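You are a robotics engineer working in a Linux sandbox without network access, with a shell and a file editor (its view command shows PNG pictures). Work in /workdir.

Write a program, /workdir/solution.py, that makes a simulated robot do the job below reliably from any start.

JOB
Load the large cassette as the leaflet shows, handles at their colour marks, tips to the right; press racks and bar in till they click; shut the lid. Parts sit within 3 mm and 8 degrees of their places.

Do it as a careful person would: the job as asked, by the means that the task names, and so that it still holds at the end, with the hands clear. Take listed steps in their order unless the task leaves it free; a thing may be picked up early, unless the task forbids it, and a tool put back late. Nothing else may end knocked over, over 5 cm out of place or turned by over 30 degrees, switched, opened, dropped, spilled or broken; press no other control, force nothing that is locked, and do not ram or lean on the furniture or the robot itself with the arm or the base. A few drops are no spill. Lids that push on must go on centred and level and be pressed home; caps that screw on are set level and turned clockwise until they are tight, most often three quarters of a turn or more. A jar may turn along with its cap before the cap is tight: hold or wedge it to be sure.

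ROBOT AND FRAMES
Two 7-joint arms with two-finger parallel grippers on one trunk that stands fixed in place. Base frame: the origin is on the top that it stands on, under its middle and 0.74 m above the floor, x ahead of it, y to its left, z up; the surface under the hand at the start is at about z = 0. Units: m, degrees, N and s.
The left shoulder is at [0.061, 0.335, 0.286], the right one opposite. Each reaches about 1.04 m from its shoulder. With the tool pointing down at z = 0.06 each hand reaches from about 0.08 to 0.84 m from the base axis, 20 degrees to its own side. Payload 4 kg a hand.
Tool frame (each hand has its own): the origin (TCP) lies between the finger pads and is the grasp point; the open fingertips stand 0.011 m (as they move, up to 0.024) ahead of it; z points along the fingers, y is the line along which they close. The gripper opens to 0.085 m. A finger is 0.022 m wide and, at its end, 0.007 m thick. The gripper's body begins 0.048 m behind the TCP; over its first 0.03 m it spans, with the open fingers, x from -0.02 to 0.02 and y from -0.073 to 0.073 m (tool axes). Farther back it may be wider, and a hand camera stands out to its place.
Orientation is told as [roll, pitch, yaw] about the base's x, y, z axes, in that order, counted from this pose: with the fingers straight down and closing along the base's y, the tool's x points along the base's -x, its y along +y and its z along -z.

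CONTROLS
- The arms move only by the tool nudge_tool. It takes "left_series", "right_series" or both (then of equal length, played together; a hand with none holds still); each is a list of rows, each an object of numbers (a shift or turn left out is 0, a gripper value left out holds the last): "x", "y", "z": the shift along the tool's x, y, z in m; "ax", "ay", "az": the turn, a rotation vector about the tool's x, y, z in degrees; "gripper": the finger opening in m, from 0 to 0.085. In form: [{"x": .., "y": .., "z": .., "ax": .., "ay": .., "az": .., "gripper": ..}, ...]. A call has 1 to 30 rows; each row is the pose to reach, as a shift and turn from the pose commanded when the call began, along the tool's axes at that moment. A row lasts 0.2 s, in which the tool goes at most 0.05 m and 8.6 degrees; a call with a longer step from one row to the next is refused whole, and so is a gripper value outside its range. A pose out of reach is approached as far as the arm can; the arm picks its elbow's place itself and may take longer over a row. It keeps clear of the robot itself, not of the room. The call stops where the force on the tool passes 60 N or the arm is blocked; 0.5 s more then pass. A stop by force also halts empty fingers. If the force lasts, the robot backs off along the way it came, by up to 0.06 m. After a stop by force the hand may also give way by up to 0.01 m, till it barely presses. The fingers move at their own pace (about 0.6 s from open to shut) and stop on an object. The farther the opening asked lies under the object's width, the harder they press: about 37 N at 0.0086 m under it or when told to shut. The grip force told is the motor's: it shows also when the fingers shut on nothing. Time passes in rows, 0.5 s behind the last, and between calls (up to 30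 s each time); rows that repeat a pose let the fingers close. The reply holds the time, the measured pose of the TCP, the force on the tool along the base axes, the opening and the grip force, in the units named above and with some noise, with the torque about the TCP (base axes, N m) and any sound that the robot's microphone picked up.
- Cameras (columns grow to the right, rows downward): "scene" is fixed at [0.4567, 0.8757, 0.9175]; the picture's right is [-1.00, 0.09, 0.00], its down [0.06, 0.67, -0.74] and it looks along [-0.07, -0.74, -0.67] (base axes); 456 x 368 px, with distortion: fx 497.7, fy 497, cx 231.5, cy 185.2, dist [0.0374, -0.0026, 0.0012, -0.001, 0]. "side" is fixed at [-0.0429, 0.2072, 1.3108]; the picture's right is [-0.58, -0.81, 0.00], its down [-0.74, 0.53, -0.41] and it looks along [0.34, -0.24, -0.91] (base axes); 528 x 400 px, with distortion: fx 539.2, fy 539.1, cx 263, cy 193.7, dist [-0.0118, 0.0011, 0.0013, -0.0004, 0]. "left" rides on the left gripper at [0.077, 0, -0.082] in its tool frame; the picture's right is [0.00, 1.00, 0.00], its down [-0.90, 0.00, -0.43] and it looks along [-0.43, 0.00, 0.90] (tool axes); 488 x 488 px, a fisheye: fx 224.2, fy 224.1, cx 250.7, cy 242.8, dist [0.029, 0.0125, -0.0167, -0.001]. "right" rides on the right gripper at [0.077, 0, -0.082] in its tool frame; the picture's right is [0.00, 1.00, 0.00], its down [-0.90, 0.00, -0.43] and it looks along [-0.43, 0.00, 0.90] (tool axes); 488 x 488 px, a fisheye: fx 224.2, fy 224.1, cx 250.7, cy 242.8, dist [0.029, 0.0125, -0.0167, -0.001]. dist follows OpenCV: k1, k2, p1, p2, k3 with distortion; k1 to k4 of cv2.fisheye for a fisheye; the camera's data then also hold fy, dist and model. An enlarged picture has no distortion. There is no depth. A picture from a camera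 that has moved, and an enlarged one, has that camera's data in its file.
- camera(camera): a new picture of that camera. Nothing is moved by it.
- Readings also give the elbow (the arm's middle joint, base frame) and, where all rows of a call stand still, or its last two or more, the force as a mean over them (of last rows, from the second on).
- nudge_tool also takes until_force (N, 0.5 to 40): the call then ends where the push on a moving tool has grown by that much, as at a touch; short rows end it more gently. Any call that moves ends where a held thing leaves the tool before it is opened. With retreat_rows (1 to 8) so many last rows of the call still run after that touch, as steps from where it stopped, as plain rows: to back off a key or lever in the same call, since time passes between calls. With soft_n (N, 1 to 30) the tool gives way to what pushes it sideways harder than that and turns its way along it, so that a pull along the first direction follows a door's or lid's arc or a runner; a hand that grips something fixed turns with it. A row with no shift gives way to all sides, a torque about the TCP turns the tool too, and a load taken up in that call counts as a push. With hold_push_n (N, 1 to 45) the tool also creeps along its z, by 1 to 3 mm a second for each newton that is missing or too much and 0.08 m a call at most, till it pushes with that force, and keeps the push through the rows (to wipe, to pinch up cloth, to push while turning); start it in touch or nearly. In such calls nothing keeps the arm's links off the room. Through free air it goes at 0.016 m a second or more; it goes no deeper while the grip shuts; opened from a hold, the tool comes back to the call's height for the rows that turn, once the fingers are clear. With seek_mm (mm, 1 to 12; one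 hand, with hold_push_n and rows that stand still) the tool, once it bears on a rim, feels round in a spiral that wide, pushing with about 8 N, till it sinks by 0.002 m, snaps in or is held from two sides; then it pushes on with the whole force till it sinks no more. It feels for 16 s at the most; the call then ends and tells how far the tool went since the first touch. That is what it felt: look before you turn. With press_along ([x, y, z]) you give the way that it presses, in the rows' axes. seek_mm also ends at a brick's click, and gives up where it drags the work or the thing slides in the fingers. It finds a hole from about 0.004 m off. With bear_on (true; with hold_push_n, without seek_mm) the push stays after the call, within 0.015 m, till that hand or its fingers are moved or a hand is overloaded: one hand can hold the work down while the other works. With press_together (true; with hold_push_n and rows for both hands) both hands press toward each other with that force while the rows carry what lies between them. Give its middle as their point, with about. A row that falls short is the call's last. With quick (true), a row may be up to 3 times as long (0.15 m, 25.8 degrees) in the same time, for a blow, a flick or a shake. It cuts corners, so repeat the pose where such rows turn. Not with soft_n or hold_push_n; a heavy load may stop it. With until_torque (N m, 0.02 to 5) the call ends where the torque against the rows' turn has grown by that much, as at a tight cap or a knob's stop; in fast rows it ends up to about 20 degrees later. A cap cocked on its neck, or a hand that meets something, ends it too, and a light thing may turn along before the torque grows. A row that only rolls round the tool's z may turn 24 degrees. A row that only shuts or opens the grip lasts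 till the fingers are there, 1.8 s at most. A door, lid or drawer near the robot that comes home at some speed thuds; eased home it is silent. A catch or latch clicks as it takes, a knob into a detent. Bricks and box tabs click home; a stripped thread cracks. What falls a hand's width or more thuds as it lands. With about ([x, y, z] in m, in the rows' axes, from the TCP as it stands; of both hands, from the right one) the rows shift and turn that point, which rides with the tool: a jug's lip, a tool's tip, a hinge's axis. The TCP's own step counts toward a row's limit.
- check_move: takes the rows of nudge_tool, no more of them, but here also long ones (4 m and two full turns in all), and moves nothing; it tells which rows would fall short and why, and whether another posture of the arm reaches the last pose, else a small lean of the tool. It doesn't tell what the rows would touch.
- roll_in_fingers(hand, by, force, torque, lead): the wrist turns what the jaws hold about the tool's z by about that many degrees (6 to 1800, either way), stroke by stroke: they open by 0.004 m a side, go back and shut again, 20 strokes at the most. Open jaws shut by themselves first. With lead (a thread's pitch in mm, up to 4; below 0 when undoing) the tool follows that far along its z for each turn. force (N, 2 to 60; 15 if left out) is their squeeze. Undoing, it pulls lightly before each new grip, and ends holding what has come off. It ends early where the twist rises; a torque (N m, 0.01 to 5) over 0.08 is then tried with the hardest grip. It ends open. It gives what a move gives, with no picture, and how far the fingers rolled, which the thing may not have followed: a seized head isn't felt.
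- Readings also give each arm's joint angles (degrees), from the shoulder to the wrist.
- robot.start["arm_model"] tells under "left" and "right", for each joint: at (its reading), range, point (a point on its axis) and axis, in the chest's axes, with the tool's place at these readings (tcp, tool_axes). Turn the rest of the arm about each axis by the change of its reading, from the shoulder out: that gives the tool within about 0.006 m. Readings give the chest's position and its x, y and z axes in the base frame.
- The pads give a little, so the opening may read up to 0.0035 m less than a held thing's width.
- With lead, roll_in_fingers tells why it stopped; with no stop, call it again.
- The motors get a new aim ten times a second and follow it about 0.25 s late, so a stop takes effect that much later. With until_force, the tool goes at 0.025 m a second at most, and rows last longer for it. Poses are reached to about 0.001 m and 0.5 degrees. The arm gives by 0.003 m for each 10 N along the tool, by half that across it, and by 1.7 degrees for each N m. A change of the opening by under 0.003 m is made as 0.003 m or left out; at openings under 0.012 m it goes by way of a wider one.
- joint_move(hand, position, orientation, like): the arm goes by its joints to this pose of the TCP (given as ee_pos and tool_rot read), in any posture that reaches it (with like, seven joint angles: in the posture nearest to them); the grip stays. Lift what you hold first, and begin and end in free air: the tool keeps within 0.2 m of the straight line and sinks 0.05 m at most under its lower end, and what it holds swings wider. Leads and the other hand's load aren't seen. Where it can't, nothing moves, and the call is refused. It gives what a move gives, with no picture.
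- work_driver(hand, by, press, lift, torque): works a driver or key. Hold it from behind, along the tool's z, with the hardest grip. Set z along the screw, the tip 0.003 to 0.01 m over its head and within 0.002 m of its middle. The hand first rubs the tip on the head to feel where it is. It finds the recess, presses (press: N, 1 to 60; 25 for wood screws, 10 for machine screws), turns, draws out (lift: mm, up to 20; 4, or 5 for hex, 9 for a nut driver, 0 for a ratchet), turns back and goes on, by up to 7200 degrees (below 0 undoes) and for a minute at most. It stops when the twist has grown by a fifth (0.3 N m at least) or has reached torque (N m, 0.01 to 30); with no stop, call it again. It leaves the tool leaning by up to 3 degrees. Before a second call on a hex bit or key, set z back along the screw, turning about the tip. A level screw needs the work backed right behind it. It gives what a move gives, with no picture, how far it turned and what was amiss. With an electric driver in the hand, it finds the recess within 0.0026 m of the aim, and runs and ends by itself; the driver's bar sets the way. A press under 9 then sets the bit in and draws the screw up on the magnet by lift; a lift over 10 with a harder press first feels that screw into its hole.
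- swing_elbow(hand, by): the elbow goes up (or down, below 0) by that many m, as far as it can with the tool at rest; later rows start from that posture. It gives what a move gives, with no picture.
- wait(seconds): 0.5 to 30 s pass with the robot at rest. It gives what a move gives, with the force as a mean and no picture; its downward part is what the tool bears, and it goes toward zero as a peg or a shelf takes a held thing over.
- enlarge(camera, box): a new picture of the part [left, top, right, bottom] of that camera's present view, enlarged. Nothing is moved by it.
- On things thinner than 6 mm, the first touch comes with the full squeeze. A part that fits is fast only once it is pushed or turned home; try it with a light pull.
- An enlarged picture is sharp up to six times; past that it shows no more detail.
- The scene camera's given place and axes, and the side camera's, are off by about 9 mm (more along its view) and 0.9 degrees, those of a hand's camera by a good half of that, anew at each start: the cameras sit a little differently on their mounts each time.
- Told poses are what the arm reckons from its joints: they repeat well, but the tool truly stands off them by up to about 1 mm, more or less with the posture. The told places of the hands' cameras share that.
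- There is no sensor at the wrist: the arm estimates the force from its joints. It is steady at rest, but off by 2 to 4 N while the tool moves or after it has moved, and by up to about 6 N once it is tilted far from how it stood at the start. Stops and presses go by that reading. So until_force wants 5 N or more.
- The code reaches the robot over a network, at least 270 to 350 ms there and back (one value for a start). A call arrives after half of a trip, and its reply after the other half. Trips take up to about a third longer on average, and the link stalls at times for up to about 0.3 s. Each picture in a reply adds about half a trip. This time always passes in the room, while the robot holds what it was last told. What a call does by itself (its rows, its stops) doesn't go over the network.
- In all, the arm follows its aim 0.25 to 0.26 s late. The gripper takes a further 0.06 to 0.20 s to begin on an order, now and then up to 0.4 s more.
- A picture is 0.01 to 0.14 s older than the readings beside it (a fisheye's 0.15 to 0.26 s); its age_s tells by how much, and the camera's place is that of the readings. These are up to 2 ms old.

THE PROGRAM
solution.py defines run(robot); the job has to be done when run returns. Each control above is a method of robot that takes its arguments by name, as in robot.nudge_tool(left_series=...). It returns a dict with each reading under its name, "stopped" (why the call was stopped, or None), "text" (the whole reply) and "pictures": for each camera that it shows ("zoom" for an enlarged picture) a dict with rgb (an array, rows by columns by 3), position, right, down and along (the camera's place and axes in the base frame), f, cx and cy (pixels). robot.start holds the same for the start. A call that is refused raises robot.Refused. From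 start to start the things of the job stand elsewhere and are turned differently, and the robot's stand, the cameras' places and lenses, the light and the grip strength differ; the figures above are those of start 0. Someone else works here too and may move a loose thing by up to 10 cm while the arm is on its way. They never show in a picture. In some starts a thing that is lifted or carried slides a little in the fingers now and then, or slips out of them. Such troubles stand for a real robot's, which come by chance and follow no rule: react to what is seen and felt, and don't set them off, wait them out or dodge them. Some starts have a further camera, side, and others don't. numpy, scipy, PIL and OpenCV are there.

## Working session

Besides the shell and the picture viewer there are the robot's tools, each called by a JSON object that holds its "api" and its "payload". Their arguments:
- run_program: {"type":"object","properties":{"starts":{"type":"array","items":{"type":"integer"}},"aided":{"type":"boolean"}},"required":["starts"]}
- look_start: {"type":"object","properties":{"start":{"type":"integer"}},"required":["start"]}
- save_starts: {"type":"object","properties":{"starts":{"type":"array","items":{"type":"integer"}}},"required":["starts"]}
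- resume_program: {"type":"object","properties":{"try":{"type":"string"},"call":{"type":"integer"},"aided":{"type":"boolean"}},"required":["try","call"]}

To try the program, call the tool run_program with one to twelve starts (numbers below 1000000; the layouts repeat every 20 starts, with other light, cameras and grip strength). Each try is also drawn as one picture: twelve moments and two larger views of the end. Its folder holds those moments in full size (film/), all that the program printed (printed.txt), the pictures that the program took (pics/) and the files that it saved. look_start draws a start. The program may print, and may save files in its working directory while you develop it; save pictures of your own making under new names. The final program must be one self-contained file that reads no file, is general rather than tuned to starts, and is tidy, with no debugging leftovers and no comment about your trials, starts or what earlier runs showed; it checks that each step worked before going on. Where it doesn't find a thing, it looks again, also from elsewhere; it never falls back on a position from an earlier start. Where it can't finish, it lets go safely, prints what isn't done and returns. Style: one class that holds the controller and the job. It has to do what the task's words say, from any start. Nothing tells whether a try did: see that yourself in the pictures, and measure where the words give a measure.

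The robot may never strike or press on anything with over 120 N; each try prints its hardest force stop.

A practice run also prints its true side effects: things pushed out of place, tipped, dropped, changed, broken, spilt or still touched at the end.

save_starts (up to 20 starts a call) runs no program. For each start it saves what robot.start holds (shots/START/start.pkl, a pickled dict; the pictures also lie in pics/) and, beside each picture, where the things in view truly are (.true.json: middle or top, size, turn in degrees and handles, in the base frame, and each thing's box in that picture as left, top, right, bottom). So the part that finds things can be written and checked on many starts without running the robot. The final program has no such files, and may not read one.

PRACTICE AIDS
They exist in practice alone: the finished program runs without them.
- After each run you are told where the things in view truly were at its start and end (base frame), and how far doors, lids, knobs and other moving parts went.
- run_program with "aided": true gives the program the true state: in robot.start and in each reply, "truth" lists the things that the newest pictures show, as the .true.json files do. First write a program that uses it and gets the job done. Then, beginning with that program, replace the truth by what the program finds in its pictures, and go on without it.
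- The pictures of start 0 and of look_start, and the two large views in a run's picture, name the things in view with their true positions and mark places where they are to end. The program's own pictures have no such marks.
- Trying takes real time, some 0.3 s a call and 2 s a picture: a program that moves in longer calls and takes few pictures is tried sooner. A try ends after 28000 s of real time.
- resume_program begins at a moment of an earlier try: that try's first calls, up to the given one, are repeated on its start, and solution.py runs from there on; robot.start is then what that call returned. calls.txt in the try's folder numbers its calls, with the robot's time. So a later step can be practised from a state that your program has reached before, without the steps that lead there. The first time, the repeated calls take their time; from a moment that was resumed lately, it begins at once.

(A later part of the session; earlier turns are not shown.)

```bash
            if part.pose is not None and part.shape is HANDLE and pose[:3, 0] @ part.pose[:3, 0] < 0:
                pose = pose @ frame(turn=180 * Z)
            part.pose = pose
        return score > 0.5

    # ------------------------------------------------------------------ finding the cassette

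    def spot_cassette(self, views):
        """Find the row of colour marks, and with it the cassette and the marks' order."""
        marks = grid(MARK_X + np.array([-0.008, 0, 0.008]), ROWS, (-0.004, 0.004))
        marks = np.c_[marks[:, 0], marks[:, 1] + marks[:, 2], np.full(36, FLOOR)]
        gaps = grid([MARK_X], np.arange(-4, 5) * 0.025, [FLOOR])
        floor = grid(np.linspace(-0.05, 0.08, 6), ROWS, [FLOOR])
        best = 0
        for view in views:
            spots = []
            for colour in HANDLE_COLOURS[1:]:
                for points in self.blobs(view, view.masks[colour] & ~view.blind, FLOOR, 1e-4, 3e-3):
                    points = points[::len(points) // 400 + 1]
                    crowd = np.exp(-(length(points[:, None] - points) / 0.012) ** 2).sum(1)
                    spots.append(points[crowd.argmax()])
            poses = [frame(first * (1, 1, 0), (bearing(second - first) - 90) * Z)
                     @ frame((-MARK_X, -row, 0))
                     for first, second in itertools.permutations(spots, 2)
                     if 0.04 < length(second - first) < 0.135 for row in ROWS[:4]]
            if not poses:
                continue
            poses = np.array(poses)
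            masks = np.stack([view.masks[colour] & ~view.blind for colour in HANDLE_COLOURS], -1)
            shares = lookup(masks, self.project(view, moved(poses, marks)))
            shares = shares.reshape(-1, 3, 6, 2, 6).mean((1, 3))
            scores = (np.minimum(shares.max(1).sum(1), shares.max(2).sum(1))
                      - 3 * lookup(masks, self.project(view, moved(poses, gaps))).any(-1).mean(1)
                      - 3 * lookup(view.table, self.project(view, moved(poses, floor))).mean(1))
            index = scores.argmax()
            if scores[index] > max(best, 3):
                best, self.cassette = scores[index], poses[index]
                order = max(itertools.permutations(range(6)),
                            key=lambda colours: shares[index, range(6), colours].sum())
                if not any(part.done for part in self.parts):
                    self.marks = tuple(HANDLE_COLOURS[colour] for colour in order)
        return best > 0

    def fit_cassette(self, views, reaches, calibrate=False):
        """Fit the cassette, and perhaps the camera's mount, to the edges of marks and slots.

        Edges are sought within each reach in turn. Returns the share of them that then fit.
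        """
        patches = [(MARK_X, row, FLOOR + 0.00035, 0.013, 0.008) for row in ROWS]
        patches += [(x, y, FLOOR, 0.002, 0.016) for x in SLOTS_X for y in SLOTS_Y]
        edges = np.array([(x + side * half_x, y + share * half_y, z, side, 0, 0) if across else
                          (x + share * half_x, y + side * half_y, z, 0, side, 0)
                          for x, y, z, half_x, half_y in patches for side in (-1, 1)
                          for across in (True, False)
                          for share in ((-0.7, -0.25, 0.25, 0.7) if across or half_x > 0.01 else (0,))])
        clutter = [solid for part in self.parts if part.pose is not None
                   for solid in self.part_solids(part)] + self.cassette_solids()[1:]
        clear = [~grown(view.blind, 6) & ~self.cover(view, clutter, 0.0005) for view in views]
        slack = (0.01, 0.01, 5) + ((0.005, 0.005, 0.005, 0.7, 0.7, 0.7) if calibrate else ())
        cassette, mount_error, step = self.cassette, self.mount_error, np.zeros(len(slack))

        def adopt(change):
            self.cassette = cassette @ frame((change[0], change[1], 0), change[2] * Z)
            if calibrate:
                self.mount_error = mount_error @ frame(change[3:6], change[6:])

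        def misfit(change):
            adopt(change)
            return np.concatenate([((self.project(view, moved(self.cassette, points)) - pixels)
                                    * normals).sum(1) for view, points, pixels, normals in found])

        for reach in reaches:
            found = []
            for view, visible in zip(views, clear):
                pixels = self.project(view, moved(self.cassette, edges[:, :3]))
                chosen = lookup(visible, pixels) & ((reach < 0.003) | (edges[:, 0] < -0.065))
                found.append((view, edges[chosen, :3]) + self.find_edges(view, edges[chosen], reach))
            step = settle(misfit, slack, reach / 6, step)
            errors = misfit(step)
        return (abs(errors) < 0.0005).sum() / max(len(errors), 60)

    def find_edges(self, view, edges, reach):
        """The pixels of the strongest edges near points of the floor, and normals that turn
        pixel differences into lengths."""
        offsets = np.linspace(-reach, reach, 25)
        tracks = self.project(view, moved(self.cassette, edges[:, None, :3]
                                          + offsets[:, None] * edges[:, None, 3:]))
        colours = np.stack([sample(view.rgb[..., channel], tracks) for channel in range(3)], -1)
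        slopes = np.gradient(colours, axis=1)
        strength = np.where(edges[:, :1] < -0.065, length(slopes), slopes.sum(-1))
        strength = ndimage.gaussian_filter1d(strength, 1, axis=1)
        rows, peak = np.arange(len(edges)), strength[:, 1:-1].argmax(1) + 1
        before, top, after = (strength[rows, peak + shift] for shift in (-1, 0, 1))
        fine = ((after - before) / np.maximum(2 * (2 * top - before - after), 1e-6)).clip(-1, 1)
        stride = (tracks[:, -1] - tracks[:, 0]) / 24
        along = self.project(view, moved(self.cassette, edges[:, :3]
                                         + 1e-4 * np.cross(edges[:, 3:], Z))) - tracks[:, 12]
        normals = along[:, ::-1] * (1, -1)
        normals *= (reach / 12 / ((normals * stride).sum(1) + 1e-12))[:, None]
        return tracks[rows, peak] + fine[:, None] * stride, normals
E
cat > dev/rec.py <<'E'


import pickle as _pk, time as _time, traceback as _tb
class _Rec:
    def __init__(s, robot):
        s._r = robot; s.start = robot.start; s.Refused = robot.Refused; s.n = 0
        s._f = open('log.pkl', 'wb'); _pk.dump(('start', {}, robot.start), s._f); s._f.flush()
    def __getattr__(s, name):
        def call(**kw):
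            s.n += 1
            try:
                rep = getattr(s._r, name)(**kw)
            except s.Refused as e:
                print('#%d REFUSED %s %s' % (s.n, name, e)); _pk.dump((name, kw, str(e)), s._f); s._f.flush(); raise
            _pk.dump((name, kw, rep), s._f); s._f.flush()
            if 'right_ee_pos' in rep:
                extra = [l for l in rep['text'].split('\n') if not l.startswith(('left_', 'right_', 'chest', 'time_s', 'left joints', 'right joints', 'stops so far'))]
                print('#%d %s t=%.0f' % (s.n, name[:5], rep['time_s']), list(rep['right_ee_pos']), list(rep['right_tool_rot']), 'F', list(rep['right_ft_force']), 'g', rep['right_grip_width'], 'q', [round(v) for v in rep['right_joint angles']], ' | '.join(extra))
            else:
                print('#%d %s' % (s.n, name), kw.get('box', ''))
            return rep
        return call
E
cat > dev/t_survey.py <<'E'


def run(robot):
    s = CassetteLoader(_Rec(robot))
    s.park_left_arm()
    s.glide(frame((0.40 - s.tool[2, 3]) * Z) @ s.tool, step=0.04)
    s.repose(frame((0.42, -0.2, 0.40), 200 * Z) @ DOWN)
    views = []
    for spot in SURVEY_SPOTS:
        pts = grid((spot[0] - .27, spot[0], spot[0] + .27), (spot[1] - .12, spot[1] + .12), [0])
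        s.go_see(pts, 0.48)
        views.append(s.look())
    print(s.spot_cassette(views), s.cassette, s.marks)
    s.room = np.full(ROOM_CELLS, 0.2)
    pts = moved(s.cassette, grid((-.1, .1), (-.09, .09), [0]))
    az = bearing(s.cassette[:3, 3] - SHOULDER)
    for tw in (-110, 0, 110):
        goal = frame(s.cassette[:3, 3] + 0.27 * Z, (az + 180 + tw) * Z) @ DOWN @ frame(-0.03 * X)
        s.travel(goal); s.look(pts)
    for pose in [t['centre'] for t in []]: pass
    s.go_see(pts, 0.2); s.look(pts)
    for p in (s.racks + [s.bar, s.instruments[0]]):
        if s.spot(p, views):
            pts = moved(p.pose, grid((-.1, 0, .1), (-.1, .1) if p.shape is HANDLE else (-.03, .03), [0]))
            v = []
            for k in range(2):
                s.go_see(pts, 0.22, v); v.append(s.look(pts))
E
cat src/a_head.py src/b_arm.py src/c_see.py > dev/core.py
cat > dev/t0.py <<'E'
import pickle,json,glob,time,sys
from core import *
np.set_printoptions(precision=3,suppress=True,linewidth=200)
class R: pass
for n in range(int(sys.argv[1]),int(sys.argv[2])):
    r=R(); r.start=pickle.load(open(f'/workdir/shots/{n}/start.pkl','rb'))
    s=CassetteLoader(r)
    j,e,c=s.postures(s.tool[None]); print(n,j[0].round(),r.start['right_joint angles'],s.twist(s.tool),c)
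    t=time.time(); v=[s.develop(r.start['pictures'][h]) for h in('right','left')]; t1=time.time()
    ok=s.spot_cassette(v); t2=time.time()
    T={}
    for f in glob.glob(f'/workdir/shots/{n}/pics/*.true.json'):
        for x in json.load(open(f))['things']: T[(x['name'],tuple(x['centre']))]=x
    c=[x for x in T.values() if 'steel' in x['name']][0]
    print(' cassette',ok,ok and (s.cassette[:2,3]-c['centre'][:2],wrap(bearing(s.cassette[:3,0])-c['yaw']).round(1)),s.marks==HANDLE_COLOURS,round(t1-t,2),round(t2-t1,2))
    for p in s.parts:
        t=time.time(); ok=s.spot(p,v)
        cs=[x for x in T.values() if {'teal':'rack'}.get(p.colour,p.colour) in x['name'] and 'size' in x and min(x['size'])<.013]
        print('  ',p.name,ok,ok and cs and min([p.pose[:3,3]-x['centre'] for x in cs],key=length),round(time.time()-t,2))
E
cd dev && python t0.py 0 4
```

```text
0 [  36.   37.   66.   85.  -34.   79. -148.] [32.6, 31.9, 57.2, 86.6, -27.2, 76.3, -152.9] -178.48009421532322 [2.693]
 cassette False False True 0.25 0.08
   first rack True [0.006 0.003 0.001] 0.38
   second rack True [0.007 0.003 0.008] 0.2
   black instrument True [-0.008  0.018 -0.011] 0.17
   purple instrument True [-0.008  0.015 -0.011] 0.05
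   green instrument True [-0.005  0.016 -0.005] 0.06
   red instrument True [-0.009  0.016 -0.011] 0.06
   yellow instrument True [-0.006  0.015 -0.007] 0.11
   blue instrument True [-0.007  0.02  -0.004] 0.05
   holding bar True [0.006 0.006 0.007] 0.05
1 [-41.  32. -77.  95.  32.  79. 139.] [-41.3, 40.4, -84.5, 93.7, 40.5, 83.6, 133.0] 172.65590857336213 [1.599]
 cassette True (array([-0.001, -0.003]), np.float64(0.7)) True 0.24 0.12
   first rack False False 0.01
   second rack False False 0.01
   black instrument True [-0.009  0.018 -0.014] 0.18
   purple instrument True [-0.011  0.016 -0.009] 0.06
   green instrument True [-0.007  0.012 -0.013] 0.06
   red instrument False False 0.06
   yellow instrument True [-0.003  0.013 -0.002] 0.06
   blue instrument True [-0.005  0.019 -0.007] 0.06
   holding bar True [-0.001 -0.004 -0.005] 0.05
2 [-20.  31. -56.  88.  26.  76. 141.] [-21.2, 33.1, -58.7, 86.6, 28.6, 76.5, 140.1] 165.08789836875565 [1.086]
 cassette True (array([0.011, 0.008]), np.float64(5.8)) True 0.21 0.09
   first rack True [-0.001  0.002 -0.002] 0.61
   second rack True [-0.     0.     0.003] 0.21
   black instrument True [ 0.014  0.315 -0.008] 0.21
   purple instrument True [ 0.     0.015 -0.016] 0.06
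   green instrument True [ 0.004  0.015 -0.016] 0.12
   red instrument True [ 0.003  0.014 -0.008] 0.06
   yellow instrument True [ 0.005  0.013 -0.003] 0.12
   blue instrument True [ 0.004  0.019 -0.014] 0.15
   holding bar True [-0.     0.001  0.011] 0.13
3 [   3.   22.   47.   91.  -17.   74. -133.] [-7.9, 18.6, 31.5, 91.1, -10.0, 73.1, -139.0] -149.94989293244043 [0.366]
 cassette True (array([-0.002, -0.004]), np.float64(0.4)) True 0.2 0.12
   first rack True [-0.005 -0.004 -0.002] 0.65
   second rack True [-0.006 -0.005 -0.002] 0.45
   black instrument True [ 0.008  0.015 -0.002] 0.33
   purple instrument True [ 0.006  0.012 -0.001] 0.06
   green instrument True [ 0.009  0.009 -0.009] 0.05
   red instrument True [ 0.005  0.011 -0.004] 0.06
   yellow instrument True [0.007 0.013 0.009] 0.06
   blue instrument True [ 0.008  0.015 -0.001] 0.06
   holding bar True [-0.001 -0.008 -0.013] 0.05
```

```bash
cd /workdir; cat > dev/mk.sh <<'E'
#!/bin/bash
# usage: mk.sh [tail]  -> builds dev/core.py and solution.py (with recorder)
cd /workdir
cat src/[a-y]_*.py > dev/core.py
cat dev/core.py dev/rec.py dev/${1:-t_job}.py > solution.py
python -m py_compile solution.py && wc -l dev/core.py
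E
chmod +x dev/mk.sh; dev/mk.sh t_survey
```

```text
806 dev/core.py
```

{"api": "run_program", "payload": {"starts": [0,1,3,4,6,8,9,14,15,17,18,19], "aided": true}}

```text
start 0: the program ran to its end; ended at 84 s after 38 calls; force stops 0; side effects: none; picture: runs/007_start0/film.png
truly, at the start (base frame, m): large steel cassette middle [0.323, -0.176, 0.018], turned 4.0 degrees; blue mirror middle [0.37, 0.057, 0.019], turned -66.0 degrees; yellow probe middle [0.427, 0.087, 0.019], turned -66.0 degrees; red scaler middle [0.28, 0.022, 0.019], turned -66.0 degrees; green plugger middle [0.397, 0.074, 0.019], turned -66.0 degrees; purple burnisher middle [0.309, 0.035, 0.019], turned -66.0 degrees; black spatula middle [0.34, 0.045, 0.019], turned -66.0 degrees; notched rack middle [0.3, -0.308, 0.009], turned -90.0 degrees; notched rack middle [0.408, -0.374, 0.006], turned -90.0 degrees; orange holding bar middle [0.285, -0.437, 0.005], turned -87.0 degrees; leaflet middle [0.622, 0.156, 0.133], turned -79.0 degrees; large cassette lid middle [0.314, -0.049, 0.125], turned to 112.0 degrees (shut 0.0, open 112.0); instrument rest middle [0.347, 0.067, 0.01], turned -66.0 degrees; mouth prop middle [0.35, -0.7, 0.129], turned 110.0 degrees; red waste tray middle [0.28, 0.31, 0.014], turned -90.0 degrees; ultraviolet cabinet door middle [0.433, -0.774, 0.237], turned to 0.0 degrees (shut 0.0, open 110.0)
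truly, at the end (base frame, m): large steel cassette middle [0.323, -0.176, 0.018], turned 4.0 degrees; blue mirror middle [0.37, 0.057, 0.019], turned -66.0 degrees; yellow probe middle [0.427, 0.087, 0.019], turned -66.0 degrees; red scaler middle [0.28, 0.022, 0.019], turned -66.0 degrees; green plugger middle [0.397, 0.074, 0.019], turned -66.0 degrees; purple burnisher middle [0.309, 0.035, 0.019], turned -66.0 degrees; black spatula middle [0.34, 0.045, 0.019], turned -66.0 degrees; notched rack middle [0.3, -0.308, 0.009], turned -90.0 degrees; notched rack middle [0.408, -0.374, 0.006], turned -90.0 degrees; orange holding bar middle [0.285, -0.437, 0.005], turned -87.0 degrees; large cassette lid middle [0.314, -0.049, 0.125], turned to 112.0 degrees (shut 0.0, open 112.0); green trap lid middle [0.29, 0.5, 0.107], turned -90.0 degrees; instrument rest middle [0.347, 0.067, 0.01], turned -66.0 degrees; leaflet middle [0.622, 0.156, 0.133], turned -79.0 degrees; clogged strainer middle [0.26, 0.665, 0.04], turned -90.0 degrees; suction trap middle [0.29, 0.5, 0.049], turned -90.0 degrees
truly, parts that move: large cassette lid turns from 0 (shut) to 112 (open) degrees: 112 at the start, 112 to 112 on the way, 112 at the end; ultraviolet cabinet door turns from 0 (shut) to 110 (open) degrees: 0 at the start, 0 to 0 on the way, 0 at the end

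#9 camera 
#10 nudge t=29 [0.3311, -0.5349, 0.3974] [0.1, 0.0, -89.6] F [-1.4, 1.2, -0.8] g 0.0852 q [-15, 3, 24, 87, -1, 90, 129] 
#11 camera 
#12 nudge t=33 [0.2943, -0.5656, 0.3974] [0.1, -0.2, 176.2] F [2.1, 1.6, 0.1] g 0.0852 q [-17, 2, 30, 88, -1, 90, 43] 
#13 nudge t=36 [0.2598, -0.5937, 0.3971] [-0.2, 0.0, 90.0] F [0.8, 1.3, -1.9] g 0.0852 q [-20, 2, 35, 89, -1, 90, -35] 
#14 camera 
True [[ 0.99640341 -0.08473627  0.          0.32773592]
 [ 0.08473627  0.99640341  0.         -0.17909461]
 [ 0.          0.          1.          0.        ]
 [ 0.          0.          0.          1.        ]] ('black', 'purple', 'green', 'red', 'yellow', 'blue')
#15 nudge t=42 [0.3208, -0.1516, 0.2699] [0.2, -0.2, 100.1] F [-0.4, -0.1, -2.4] g 0.0852 q [18, 5, -18, 109, 1, 66, -116] 
#16 enlarge [172, 90, 333, 252]
#17 nudge t=46 [0.3022, -0.1941, 0.27] [0.3, -0.1, -149.7] F [-1.9, 0.9, -1.2] g 0.0852 q [12, -1, -17, 115, 0, 66, 1] 
#18 enlarge [160, 75, 344, 260]
#19 nudge t=51 [0.3506, -0.1979, 0.2705] [0.1, 0.3, -39.6] F [-2.5, 1.8, -1.7] g 0.0852 q [7, 5, -18, 109, 1, 67, 115] 
#20 enlarge [153, 72, 346, 265]
#21 nudge t=54 [0.3661, -0.2436, 0.2171] [-0.1, -0.1, -60.1] F [-1.4, 1.3, -1.7] g 0.0852 q [4, 8, -13, 116, 2, 56, 102] 
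#22 enlarge [144, 34, 361, 251]
#23 nudge t=58 [0.3042, -0.3891, 0.1474] [0.2, 0.0, -90.2] F [1.4, 1.3, -1.9] g 0.0852 q [-13, 7, 1, 134, 0, 38, 104] 
#24 enlarge [138, 29, 369, 259]
#25 nudge t=62 [0.3431, -0.3784, 0.2567] [-0.2, -0.1, -60.0] F [-1.6, 0.0, -0.3] g 0.0852 q [-12, 1, -3, 116, 0, 64, 130] 
#26 enlarge [168, 60, 335, 228]
#27 nudge t=66 [0.4501, -0.4468, 0.1431] [0.2, 0.3, -59.9] F [-0.2, 1.5, -1.2] g 0.0852 q [-16, 25, 2, 108, -2, 47, 139] 
#28 enlarge [133, 32, 362, 261]
#29 nudge t=69 [0.4489, -0.4488, 0.252] [0.0, -0.1, -60.0] F [0.3, -0.3, -1.2] g 0.0852 q [-16, 16, 1, 98, 0, 66, 138] 
#30 enlarge [166, 59, 334, 227]
#31 nudge t=73 [0.2891, -0.5237, 0.1301] [0.1, -0.3, -89.9] F [-0.2, 1.1, -3.2] g 0.0852 q [-31, 15, 11, 128, -4, 36, 136] 
#32 enlarge [132, 29, 364, 261]
#33 nudge t=76 [0.287, -0.5242, 0.2398] [-0.2, 0.3, -90.0] F [0.5, 0.9, -1.7] g 0.0852 q [-30, 4, 11, 116, -1, 60, 132] 
#34 enlarge [167, 61, 334, 228]
#35 nudge t=82 [0.4137, 0.0496, 0.2395] [-0.3, 0.0, 0.0] F [0.0, -2.1, -2.3] g 0.0852 q [31, 35, -29, 75, 17, 74, 120] 
#36 enlarge [146, 41, 350, 245]
#37 nudge t=84 [0.4143, 0.0491, 0.3281] [0.0, -0.1, 0.0] F [-0.2, -0.3, -1.8] g 0.0852 q [31, 32, -30, 63, 16, 88, 122] 
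#38 enlarge [164, 57, 333, 227]

start 1: the program ran to its end; ended at 98 s after 41 calls; force stops 0; side effects: none; picture: runs/007_start1/film.png
truly, at the start (base frame, m): large steel cassette middle [0.42, -0.157, 0.018], turned -90.0 degrees; blue mirror middle [0.254, 0.104, 0.019], turned -110.0 degrees; yellow probe middle [0.315, 0.086, 0.019], turned -110.0 degrees; red scaler middle [0.165, 0.141, 0.019], turned -110.0 degrees; green plugger middle [0.285, 0.097, 0.019], turned -110.0 degrees; purple burnisher middle [0.195, 0.13, 0.019], turned -110.0 degrees; black spatula middle [0.224, 0.116, 0.019], turned -110.0 degrees; notched rack middle [0.147, -0.297, 0.006], turned -179.0 degrees; notched rack middle [0.181, -0.106, 0.006], turned 154.0 degrees; orange holding bar middle [0.371, -0.361, 0.005], turned -147.0 degrees; leaflet middle [0.554, 0.175, 0.133], turned -87.0 degrees; large cassette lid middle [0.547, -0.158, 0.125], turned to 112.0 degrees (shut 0.0, open 112.0); instrument rest middle [0.244, 0.127, 0.01], turned -110.0 degrees; red waste tray middle [0.28, 0.36, 0.014], turned -90.0 degrees; mouth prop middle [0.35, -0.65, 0.129], turned 110.0 degrees; ultraviolet cabinet door middle [0.433, -0.724, 0.237], turned to 0.0 degrees (shut 0.0, open 110.0)
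truly, at the end (base frame, m): large steel cassette middle [0.42, -0.157, 0.018], turned -90.0 degrees; blue mirror middle [0.254, 0.104, 0.019], turned -110.0 degrees; yellow probe middle [0.315, 0.086, 0.019], turned -110.0 degrees; red scaler middle [0.165, 0.141, 0.019], turned -110.0 degrees; green plugger middle [0.285, 0.097, 0.019], turned -110.0 degrees; purple burnisher middle [0.195, 0.13, 0.019], turned -110.0 degrees; black spatula middle [0.224, 0.116, 0.019], turned -110.0 degrees; notched rack middle [0.147, -0.297, 0.006], turned -179.0 degrees; notched rack middle [0.181, -0.106, 0.006], turned 154.0 degrees; orange holding bar middle [0.371, -0.361, 0.005], turned -147.0 degrees; red waste tray middle [0.28, 0.36, 0.014], turned -90.0 degrees; instrument rest middle [0.244, 0.127, 0.01], turned -110.0 degrees; leaflet middle [0.554, 0.175, 0.133], turned -87.0 degrees; green trap lid middle [0.29, 0.55, 0.107], turned -90.0 degrees; suction trap middle [0.29, 0.55, 0.049], turned -90.0 degrees; clogged strainer middle [0.26, 0.715, 0.04], turned -90.0 degrees
truly, parts that move: large cassette lid turns from 0 (shut) to 112 (open) degrees: 112 at the start, 112 to 112 on the way, 112 at the end; ultraviolet cabinet door turns from 0 (shut) to 110 (open) degrees: 0 at the start, 0 to 0 on the way, 0 at the end; ultraviolet cabinet power switch turns from 0 (shut) to 50 (open) degrees: -0 at the start, -0 to -0 on the way, -0 at the end
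-1, 90, -36] 
#14 camera 
True [[ 0.01382686  0.9999044   0.          0.41764963]
 [-0.9999044   0.01382686  0.         -0.15473537]
 [ 0.          0.          1.          0.        ]
 [ 0.          0.          0.          1.        ]] ('black', 'purple', 'green', 'red', 'yellow', 'blue')
#15 nudge t=41 [0.4122, -0.1249, 0.2704] [0.0, 0.0, 96.9] F [0.7, 0.4, -0.7] g 0.0851 q [24, 16, -8, 95, 2, 69, -116] 
#16 enlarge [174, 90, 333, 250]
#17 nudge t=45 [0.3904, -0.1691, 0.2697] [0.1, 0.2, -153.0] F [-0.5, 1.7, -0.7] g 0.0851 q [6, 12, -24, 102, 5, 68, -5] 
#18 enlarge [158, 75, 346, 263]
#19 nudge t=51 [0.439, -0.1746, 0.2693] [-0.1, 0.0, -43.4] F [0.8, -0.1, 0.3] g 0.0851 q [-10, 22, -45, 94, 16, 71, 98] 
#20 enlarge [154, 71, 348, 265]
#21 nudge t=54 [0.418, -0.2301, 0.2172] [-0.3, 0.2, -90.1] F [-1.0, 1.5, -1.1] g 0.0851 q [-11, 18, -33, 106, 11, 59, 63] 
#22 enlarge [164, 58, 337, 232]
#23 nudge t=59 [0.263, -0.3086, 0.1624] [-0.2, -0.5, -29.8] F [-1.0, -0.1, -1.1] g 0.0851 q [-35, 0, -41, 138, 1, 41, 144] 
#24 enlarge [85, 20, 307, 242]
#25 nudge t=63 [0.2639, -0.312, 0.162] [-0.1, 0.2, -132.7] F [-0.3, 1.2, -1.1] g 0.0851 q [-32, 0, -36, 138, 0, 42, 44] 
#26 nudge t=67 [0.2629, -0.3158, 0.1619] [-0.1, 0.2, 125.3] F [-0.7, -0.2, -0.9] g 0.0851 q [-30, 0, -33, 138, 0, 41, -58] 
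#27 nudge t=70 [0.2629, -0.3201, 0.1627] [-0.2, 0.2, 30.1] F [-0.2, 0.8, -0.5] g 0.0851 q [-28, 0, -30, 138, 0, 42, -152] 
#28 enlarge [190, 20, 407, 236]
#29 nudge t=76 [0.1355, -0.0457, 0.1288] [0.1, -0.1, 120.0] F [0.9, 0.4, -0.4] g 0.0851 q [40, 20, -43, 128, 22, 39, -159] 
#30 enlarge [146, 38, 363, 255]
#31 nudge t=78 [0.1353, -0.0461, 0.2395] [0.0, -0.3, 120.0] F [0.6, 1.2, -0.9] g 0.0851 q [29, 6, -50, 116, 5, 60, -141] 
#32 enlarge [176, 67, 328, 220]
#33 nudge t=83 [0.4081, -0.3042, 0.1232] [-0.2, 0.2, 59.9] F [-0.5, 0.9, -0.4] g 0.0851 q [-8, 22, -16, 120, 10, 39, -134] 
#34 enlarge [136, 30, 366, 260]
#35 nudge t=86 [0.407, -0.3053, 0.2297] [-0.2, -0.1, 60.3] F [0.3, 0.3, -0.3] g 0.0851 q [-10, 11, -16, 110, 4, 59, -128] 
#36 enlarge [167, 59, 336, 228]
#37 nudge t=91 [0.3292, 0.0015, 0.1899] [0.3, 0.1, 165.2] F [0.0, 0.5, -1.1] g 0.0851 q [21, 30, -44, 99, 24, 61, -88] 
#38 nudge t=94 [0.2497, 0.3067, 0.1517] [0.0, 0.1, -90.5] F [-0.9, 1.3, -1.6] g 0.0851 q [59, 66, -56, 41, 49, 88, -2] 
#39 enlarge [177, 20, 401, 243]
#40 nudge t=97 [0.3384, 0.2631, 0.1516] [0.0, 0.3, -89.6] F [0.0, 0.6, -0.5] g 0.0851 q [48, 65, -58, 45, 50, 87, 5] 
#41 enlarge [101, 20, 326, 245]

start 3: the program ran to its end; ended at 81 s after 39 calls; force stops 0; side effects: none; picture: runs/007_start3/film.png
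truly, at the start (base frame, m): large steel cassette middle [0.346, -0.418, 0.018], turned -6.0 degrees; blue mirror middle [0.361, -0.218, 0.019], turned -92.0 degrees; yellow probe middle [0.425, -0.216, 0.019], turned -92.0 degrees; red scaler middle [0.266, -0.21, 0.019], turned -92.0 degrees; green plugger middle [0.393, -0.215, 0.019], turned -92.0 degrees; purple burnisher middle [0.298, -0.211, 0.019], turned -92.0 degrees; black spatula middle [0.329, -0.216, 0.019], turned -92.0 degrees; notched rack middle [0.265, -0.582, 0.009], turned -101.0 degrees; notched rack middle [0.157, -0.648, 0.006], turned 100.0 degrees; orange holding bar middle [0.452, -0.609, 0.005], turned 142.0 degrees; large cassette lid middle [0.359, -0.291, 0.125], turned to 112.0 degrees (shut 0.0, open 112.0); leaflet middle [0.608, -0.194, 0.133], turned -96.0 degrees; instrument rest middle [0.345, -0.199, 0.01], turned -92.0 degrees; red waste tray middle [0.28, 0.06, 0.014], turned -90.0 degrees; green trap lid middle [0.29, 0.25, 0.107], turned -90.0 degrees; mouth prop middle [0.35, -0.95, 0.129], turned 110.0 degrees
truly, at the end (base frame, m): large steel cassette middle [0.346, -0.418, 0.018], turned -6.0 degrees; blue mirror middle [0.361, -0.218, 0.019], turned -92.0 degrees; yellow probe middle [0.425, -0.216, 0.019], turned -92.0 degrees; red scaler middle [0.266, -0.21, 0.019], turned -92.0 degrees; green plugger middle [0.393, -0.215, 0.019], turned -92.0 degrees; purple burnisher middle [0.298, -0.211, 0.019], turned -92.0 degrees; black spatula middle [0.329, -0.216, 0.019], turned -92.0 degrees; notched rack middle [0.265, -0.582, 0.009], turned -101.0 degrees; notched rack middle [0.157, -0.648, 0.006], turned 100.0 degrees; orange holding bar middle [0.452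, -0.609, 0.005], turned 142.0 degrees; large cassette lid middle [0.359, -0.291, 0.125], turned to 112.0 degrees (shut 0.0, open 112.0); instrument rest middle [0.345, -0.199, 0.01], turned -92.0 degrees; leaflet middle [0.608, -0.194, 0.133], turned -96.0 degrees; clogged strainer middle [0.26, 0.415, 0.04], turned -90.0 degrees; green trap lid middle [0.29, 0.25, 0.107], turned -90.0 degrees
truly, parts that move: large cassette lid turns from 0 (shut) to 112 (open) degrees: 112 at the start, 112 to 112 on the way, 112 at the end; ultraviolet cabinet door turns from 0 (shut) to 110 (open) degrees: 0 at the start, 0 to 0 on the way, 0 at the end
, 129] 
#11 camera 
#12 nudge t=31 [0.294, -0.5656, 0.3976] [0.4, 0.0, 176.1] F [-0.9, -0.6, 0.5] g 0.0853 q [-18, 2, 28, 88, 0, 90, 42] 
#13 nudge t=35 [0.2599, -0.5943, 0.3972] [0.2, -0.2, 90.2] F [-0.6, -1.5, 1.9] g 0.0853 q [-21, 2, 34, 88, -1, 90, -35] 
#14 camera 
True [[ 0.9955825   0.09389083  0.          0.34020781]
 [-0.09389083  0.9955825   0.         -0.41179063]
 [ 0.          0.          1.          0.        ]
 [ 0.          0.          0.          1.        ]] ('black', 'purple', 'green', 'red', 'yellow', 'blue')
#15 nudge t=38 [0.3574, -0.3865, 0.2694] [-0.1, 0.0, 54.9] F [-4.1, -1.1, 1.0] g 0.0853 q [-1, 2, 10, 112, 0, 66, -114] 
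#16 enlarge [154, 72, 344, 263]
#17 nudge t=43 [0.3117, -0.4044, 0.2704] [0.0, 0.2, 164.7] F [-1.3, -0.2, -0.2] g 0.0853 q [-2, -4, 14, 118, 1, 66, 0] 
#18 enlarge [164, 87, 330, 253]
#19 nudge t=47 [0.3423, -0.442, 0.2703] [0.0, 0.2, -85.3] F [-2.1, 0.5, 1.6] g 0.0853 q [-4, 2, 19, 112, -1, 66, 118] 
#20 enlarge [170, 86, 339, 255]
#21 nudge t=50 [0.3399, -0.4882, 0.2182] [0.1, -0.2, -90.1] F [-1.8, -0.1, 1.9] g 0.0853 q [-10, 8, 22, 116, -4, 56, 124] 
#22 enlarge [161, 50, 347, 236]
#23 nudge t=54 [0.2345, -0.6513, 0.1363] [-0.2, 0.3, -120.0] F [-0.2, -0.8, 2.0] g 0.0853 q [-38, 23, 31, 117, -17, 45, 140] 
#24 enlarge [133, 29, 369, 264]
#25 nudge t=56 [0.2348, -0.6505, 0.2473] [0.1, -0.3, -120.0] F [0.1, 0.7, -0.7] g 0.0853 q [-32, 12, 36, 106, -8, 64, 131] 
#26 enlarge [165, 58, 336, 229]
#27 nudge t=62 [0.117, -0.5703, 0.154] [-0.2, 0.1, 119.9] F [0.3, -0.7, 2.5] g 0.0853 q [-23, 8, 61, 135, -12, 41, 33] 
#28 enlarge [131, 27, 366, 262]
#29 nudge t=65 [0.1603, -0.615, 0.1971] [0.3, -0.1, 120.0] F [-1.3, 0.7, 1.7] g 0.0853 q [-20, 11, 60, 122, -11, 53, 25] 
#30 enlarge [162, 93, 356, 288]
#31 nudge t=68 [0.3838, -0.5669, 0.1278] [0.2, -0.3, 150.0] F [-3.0, -1.1, 1.2] g 0.0853 q [-8, 30, 39, 111, -24, 48, 31] 
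#32 enlarge [137, 30, 370, 263]
#33 nudge t=71 [0.3818, -0.569, 0.2376] [-0.2, 0.4, 150.3] F [-2.2, -1.4, -0.3] g 0.0853 q [-4, 19, 44, 102, -15, 65, 23] 
#34 enlarge [167, 60, 336, 230]
#35 nudge t=76 [0.3726, -0.4018, 0.2388] [0.0, 0.4, -131.4] F [-1.1, -1.3, 1.0] g 0.0853 q [7, 6, 23, 114, -3, 60, 66] 
#36 nudge t=78 [0.3613, -0.2501, 0.238] [-0.1, -0.3, -60.1] F [-0.5, -1.9, 0.2] g 0.0853 q [20, 5, 5, 115, 0, 60, 106] 
#37 enlarge [145, 34, 358, 248]
#38 nudge t=81 [0.3622, -0.2505, 0.3273] [-0.1, 0.1, -60.2] F [0.5, -1.0, -1.3] g 0.0853 q [19, 1, 5, 102, 0, 77, 105] 
#39 enlarge [163, 54, 339, 230]

start 4: the program ran to its end; ended at 80 s after 39 calls; force stops 0; side effects: none; picture: runs/007_start4/film.png
truly, at the start (base frame, m): large steel cassette middle [0.259, -0.565, 0.018], turned 5.0 degrees; blue mirror middle [0.351, -0.346, 0.019], turned -91.0 degrees; yellow probe middle [0.415, -0.342, 0.019], turned -91.0 degrees; red scaler middle [0.255, -0.34, 0.019], turned -91.0 degrees; green plugger middle [0.383, -0.341, 0.019], turned -91.0 degrees; purple burnisher middle [0.287, -0.34, 0.019], turned -91.0 degrees; black spatula middle [0.319, -0.344, 0.019], turned -91.0 degrees; notched rack middle [0.213, -0.705, 0.009], turned -92.0 degrees; notched rack middle [0.061, -0.702, 0.006], turned 152.0 degrees; orange holding bar middle [0.339, -0.796, 0.005], turned -102.0 degrees; leaflet middle [0.587, -0.261, 0.133], turned -85.0 degrees; large cassette lid middle [0.248, -0.438, 0.125], turned to 112.0 degrees (shut 0.0, open 112.0); green trap lid middle [0.24, 0.1, 0.107], turned -90.0 degrees; red waste tray middle [0.23, -0.09, 0.014], turned -90.0 degrees; suction trap middle [0.24, 0.1, 0.049], turned -90.0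 degrees; leaflet middle [0.574, 0.22, 0.133], turned -90.0 degrees
truly, at the end (base frame, m): large steel cassette middle [0.259, -0.565, 0.018], turned 5.0 degrees; blue mirror middle [0.351, -0.346, 0.019], turned -91.0 degrees; yellow probe middle [0.415, -0.342, 0.019], turned -91.0 degrees; red scaler middle [0.255, -0.34, 0.019], turned -91.0 degrees; green plugger middle [0.383, -0.341, 0.019], turned -91.0 degrees; purple burnisher middle [0.287, -0.34, 0.019], turned -91.0 degrees; black spatula middle [0.319, -0.344, 0.019], turned -91.0 degrees; notched rack middle [0.213, -0.705, 0.009], turned -92.0 degrees; notched rack middle [0.061, -0.702, 0.006], turned 152.0 degrees; orange holding bar middle [0.339, -0.796, 0.005], turned -102.0 degrees; large cassette lid middle [0.248, -0.438, 0.125], turned to 112.0 degrees (shut 0.0, open 112.0); instrument rest middle [0.335, -0.327, 0.01], turned -91.0 degrees; leaflet middle [0.587, -0.261, 0.133], turned -85.0 degrees
truly, parts that move: large cassette lid turns from 0 (shut) to 112 (open) degrees: 112 at the start, 112 to 112 on the way, 112 at the end; ultraviolet cabinet door turns from 0 (shut) to 110 (open) degrees: 0 at the start, 0 to 0 on the way, 0 at the end
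t=29 [0.3298, -0.5363, 0.3989] [0.0, -0.1, -90.0] F [-1.0, 1.7, 0.3] g 0.0853 q [-16, 3, 23, 87, -1, 90, 129] 
#12 camera 
#13 nudge t=33 [0.2942, -0.565, 0.3979] [0.1, -0.2, 176.4] F [0.8, 1.9, 0.5] g 0.0853 q [-18, 2, 29, 88, -1, 90, 43] 
#14 nudge t=37 [0.2596, -0.5943, 0.3978] [0.0, -0.1, 89.8] F [-1.4, 1.4, 0.2] g 0.0853 q [-21, 2, 34, 88, -1, 90, -35] 
#15 camera 
True [[ 0.99450836 -0.10465717  0.          0.25412856]
 [ 0.10465717  0.99450836  0.         -0.56981582]
 [ 0.          0.          1.          0.        ]
 [ 0.          0.          0.          1.        ]] ('black', 'purple', 'green', 'red', 'yellow', 'blue')
#16 nudge t=41 [0.2824, -0.5616, 0.2706] [-0.2, 0.1, 19.9] F [-0.2, 2.8, -0.3] g 0.0853 q [-16, 4, 32, 110, -2, 66, -111] 
#17 enlarge [170, 83, 342, 255]
#18 nudge t=46 [0.2349, -0.5458, 0.2698] [-0.1, 0.2, 129.7] F [-0.3, 1.4, 1.4] g 0.0853 q [-19, -3, 31, 116, 1, 66, 0] 
#19 enlarge [156, 71, 349, 264]
#20 nudge t=50 [0.2388, -0.5963, 0.2702] [0.0, 0.1, -120.5] F [-0.8, 1.1, 1.4] g 0.0853 q [-25, 4, 34, 110, -3, 67, 120] 
#21 enlarge [153, 70, 347, 264]
#22 nudge t=52 [0.2542, -0.6462, 0.2181] [-0.2, 0.3, -90.0] F [-0.8, 0.9, -0.5] g 0.0853 q [-32, 16, 34, 108, -10, 60, 160] 
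#23 enlarge [154, 50, 342, 238]
#24 nudge t=59 [-0.0081, -0.6989, 0.1635] [0.3, 0.2, -179.9] F [0.5, 1.7, 0.5] g 0.0853 q [-60, 26, 57, 114, -28, 54, 131] 
#25 enlarge [131, 26, 360, 256]
#26 nudge t=61 [-0.008, -0.701, 0.2733] [0.2, -0.1, 179.6] F [-0.6, 1.9, -0.1] g 0.0853 q [-52, 18, 64, 102, -16, 71, 119] 
#27 enlarge [163, 57, 331, 225]
#28 nudge t=65 [-0.0032, -0.6979, 0.1291] [-0.1, -0.1, -179.8] F [-1.8, 1.2, 1.7] g 0.0853 q [-62, 30, 52, 116, -31, 49, 133] 
#29 enlarge [133, 32, 364, 263]
#30 nudge t=67 [-0.0047, -0.6996, 0.2406] [0.0, -0.1, -179.8] F [-2.0, 1.1, -1.2] g 0.0853 q [-54, 19, 61, 106, -19, 66, 122] 
#31 enlarge [169, 63, 330, 224]
#32 nudge t=70 [0.2945, -0.8733, 0.1288] [-0.1, 0.2, -120.4] F [-0.7, 1.3, -0.6] g 0.0853 q [-50, 50, 35, 69, -28, 69, 145] 
#33 enlarge [132, 28, 367, 263]
#34 nudge t=73 [0.2942, -0.8712, 0.2387] [0.2, 0.2, -120.0] F [-0.4, 1.4, 0.0] g 0.0853 q [-51, 44, 37, 59, -25, 84, 142] 
#35 enlarge [165, 60, 336, 230]
#36 nudge t=78 [0.346, -0.4001, 0.2529] [-0.5, -0.2, -59.7] F [-2.3, 0.8, 0.4] g 0.0853 q [-2, 2, 12, 115, 0, 63, 134] 
#37 enlarge [149, 35, 361, 247]
#38 nudge t=80 [0.3459, -0.402, 0.3437] [0.4, 0.1, -60.1] F [0.5, 1.0, -0.3] g 0.0853 q [-2, -3, 12, 102, 0, 80, 134] 
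#39 enlarge [164, 54, 339, 229]

start 6: the program ran to its end; ended at 84 s after 39 calls; force stops 0; side effects: none; picture: runs/007_start6/film.png
truly, at the start (base frame, m): large steel cassette middle [0.349, -0.199, 0.018], turned -170.0 degrees; blue mirror middle [0.261, 0.013, 0.019], turned -92.0 degrees; yellow probe middle [0.326, 0.015, 0.019], turned -92.0 degrees; red scaler middle [0.166, 0.021, 0.019], turned -92.0 degrees; green plugger middle [0.294, 0.016, 0.019], turned -92.0 degrees; purple burnisher middle [0.198, 0.02, 0.019], turned -92.0 degrees; black spatula middle [0.23, 0.015, 0.019], turned -92.0 degrees; notched rack middle [0.283, -0.532, 0.006], turned 112.0 degrees; notched rack middle [0.281, -0.367, 0.009], turned -116.0 degrees; orange holding bar middle [0.182, -0.444, 0.005], turned 82.0 degrees; large cassette lid middle [0.373, -0.324, 0.125], turned to 112.0 degrees (shut 0.0, open 112.0); leaflet middle [0.651, 0.093, 0.133], turned -94.0 degrees; mouth prop middle [0.35, -0.75, 0.129], turned 110.0 degrees; ultraviolet cabinet door middle [0.433, -0.824, 0.237], turned to 0.0 degrees (shut 0.0, open 110.0); instrument rest middle [0.245, 0.032, 0.01], turned -92.0 degrees
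truly, at the end (base frame, m): large steel cassette middle [0.349, -0.199, 0.018], turned -170.0 degrees; blue mirror middle [0.261, 0.013, 0.019], turned -92.0 degrees; yellow probe middle [0.326, 0.015, 0.019], turned -92.0 degrees; red scaler middle [0.166, 0.021, 0.019], turned -92.0 degrees; green plugger middle [0.294, 0.016, 0.019], turned -92.0 degrees; purple burnisher middle [0.198, 0.02, 0.019], turned -92.0 degrees; black spatula middle [0.23, 0.015, 0.019], turned -92.0 degrees; notched rack middle [0.283, -0.532, 0.006], turned 112.0 degrees; notched rack middle [0.281, -0.367, 0.009], turned -116.0 degrees; orange holding bar middle [0.182, -0.444, 0.005], turned 82.0 degrees; green trap lid middle [0.29, 0.45, 0.107], turned -90.0 degrees; instrument rest middle [0.245, 0.032, 0.01], turned -92.0 degrees; clogged strainer middle [0.26, 0.615, 0.04], turned -90.0 degrees; suction trap middle [0.29, 0.45, 0.049], turned -90.0 degrees; large cassette lid middle [0.373, -0.324, 0.125], turned to 112.0 degrees (shut 0.0, open 112.0); red waste tray middle [0.28, 0.26, 0.014], turned -90.0 degrees
truly, parts that move: large cassette lid turns from 0 (shut) to 112 (open) degrees: 112 at the start, 112 to 112 on the way, 112 at the end; ultraviolet cabinet door turns from 0 (shut) to 110 (open) degrees: 0 at the start, 0 to 0 on the way, 0 at the end
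camera 
#12 nudge t=32 [0.2939, -0.5656, 0.3982] [0.2, 0.0, 176.2] F [-0.8, -2.0, -0.4] g 0.0853 q [-16, 2, 30, 88, -1, 90, 43] 
#13 nudge t=35 [0.2599, -0.5939, 0.3974] [-0.1, -0.1, 90.1] F [-1.4, -3.1, -0.1] g 0.0853 q [-19, 2, 36, 88, -1, 90, -35] 
#14 camera 
True [[-0.98248957  0.18631757  0.          0.34808452]
 [-0.18631757 -0.98248957  0.         -0.18957429]
 [ 0.          0.          1.          0.        ]
 [ 0.          0.          0.          1.        ]] ('black', 'purple', 'green', 'red', 'yellow', 'blue')
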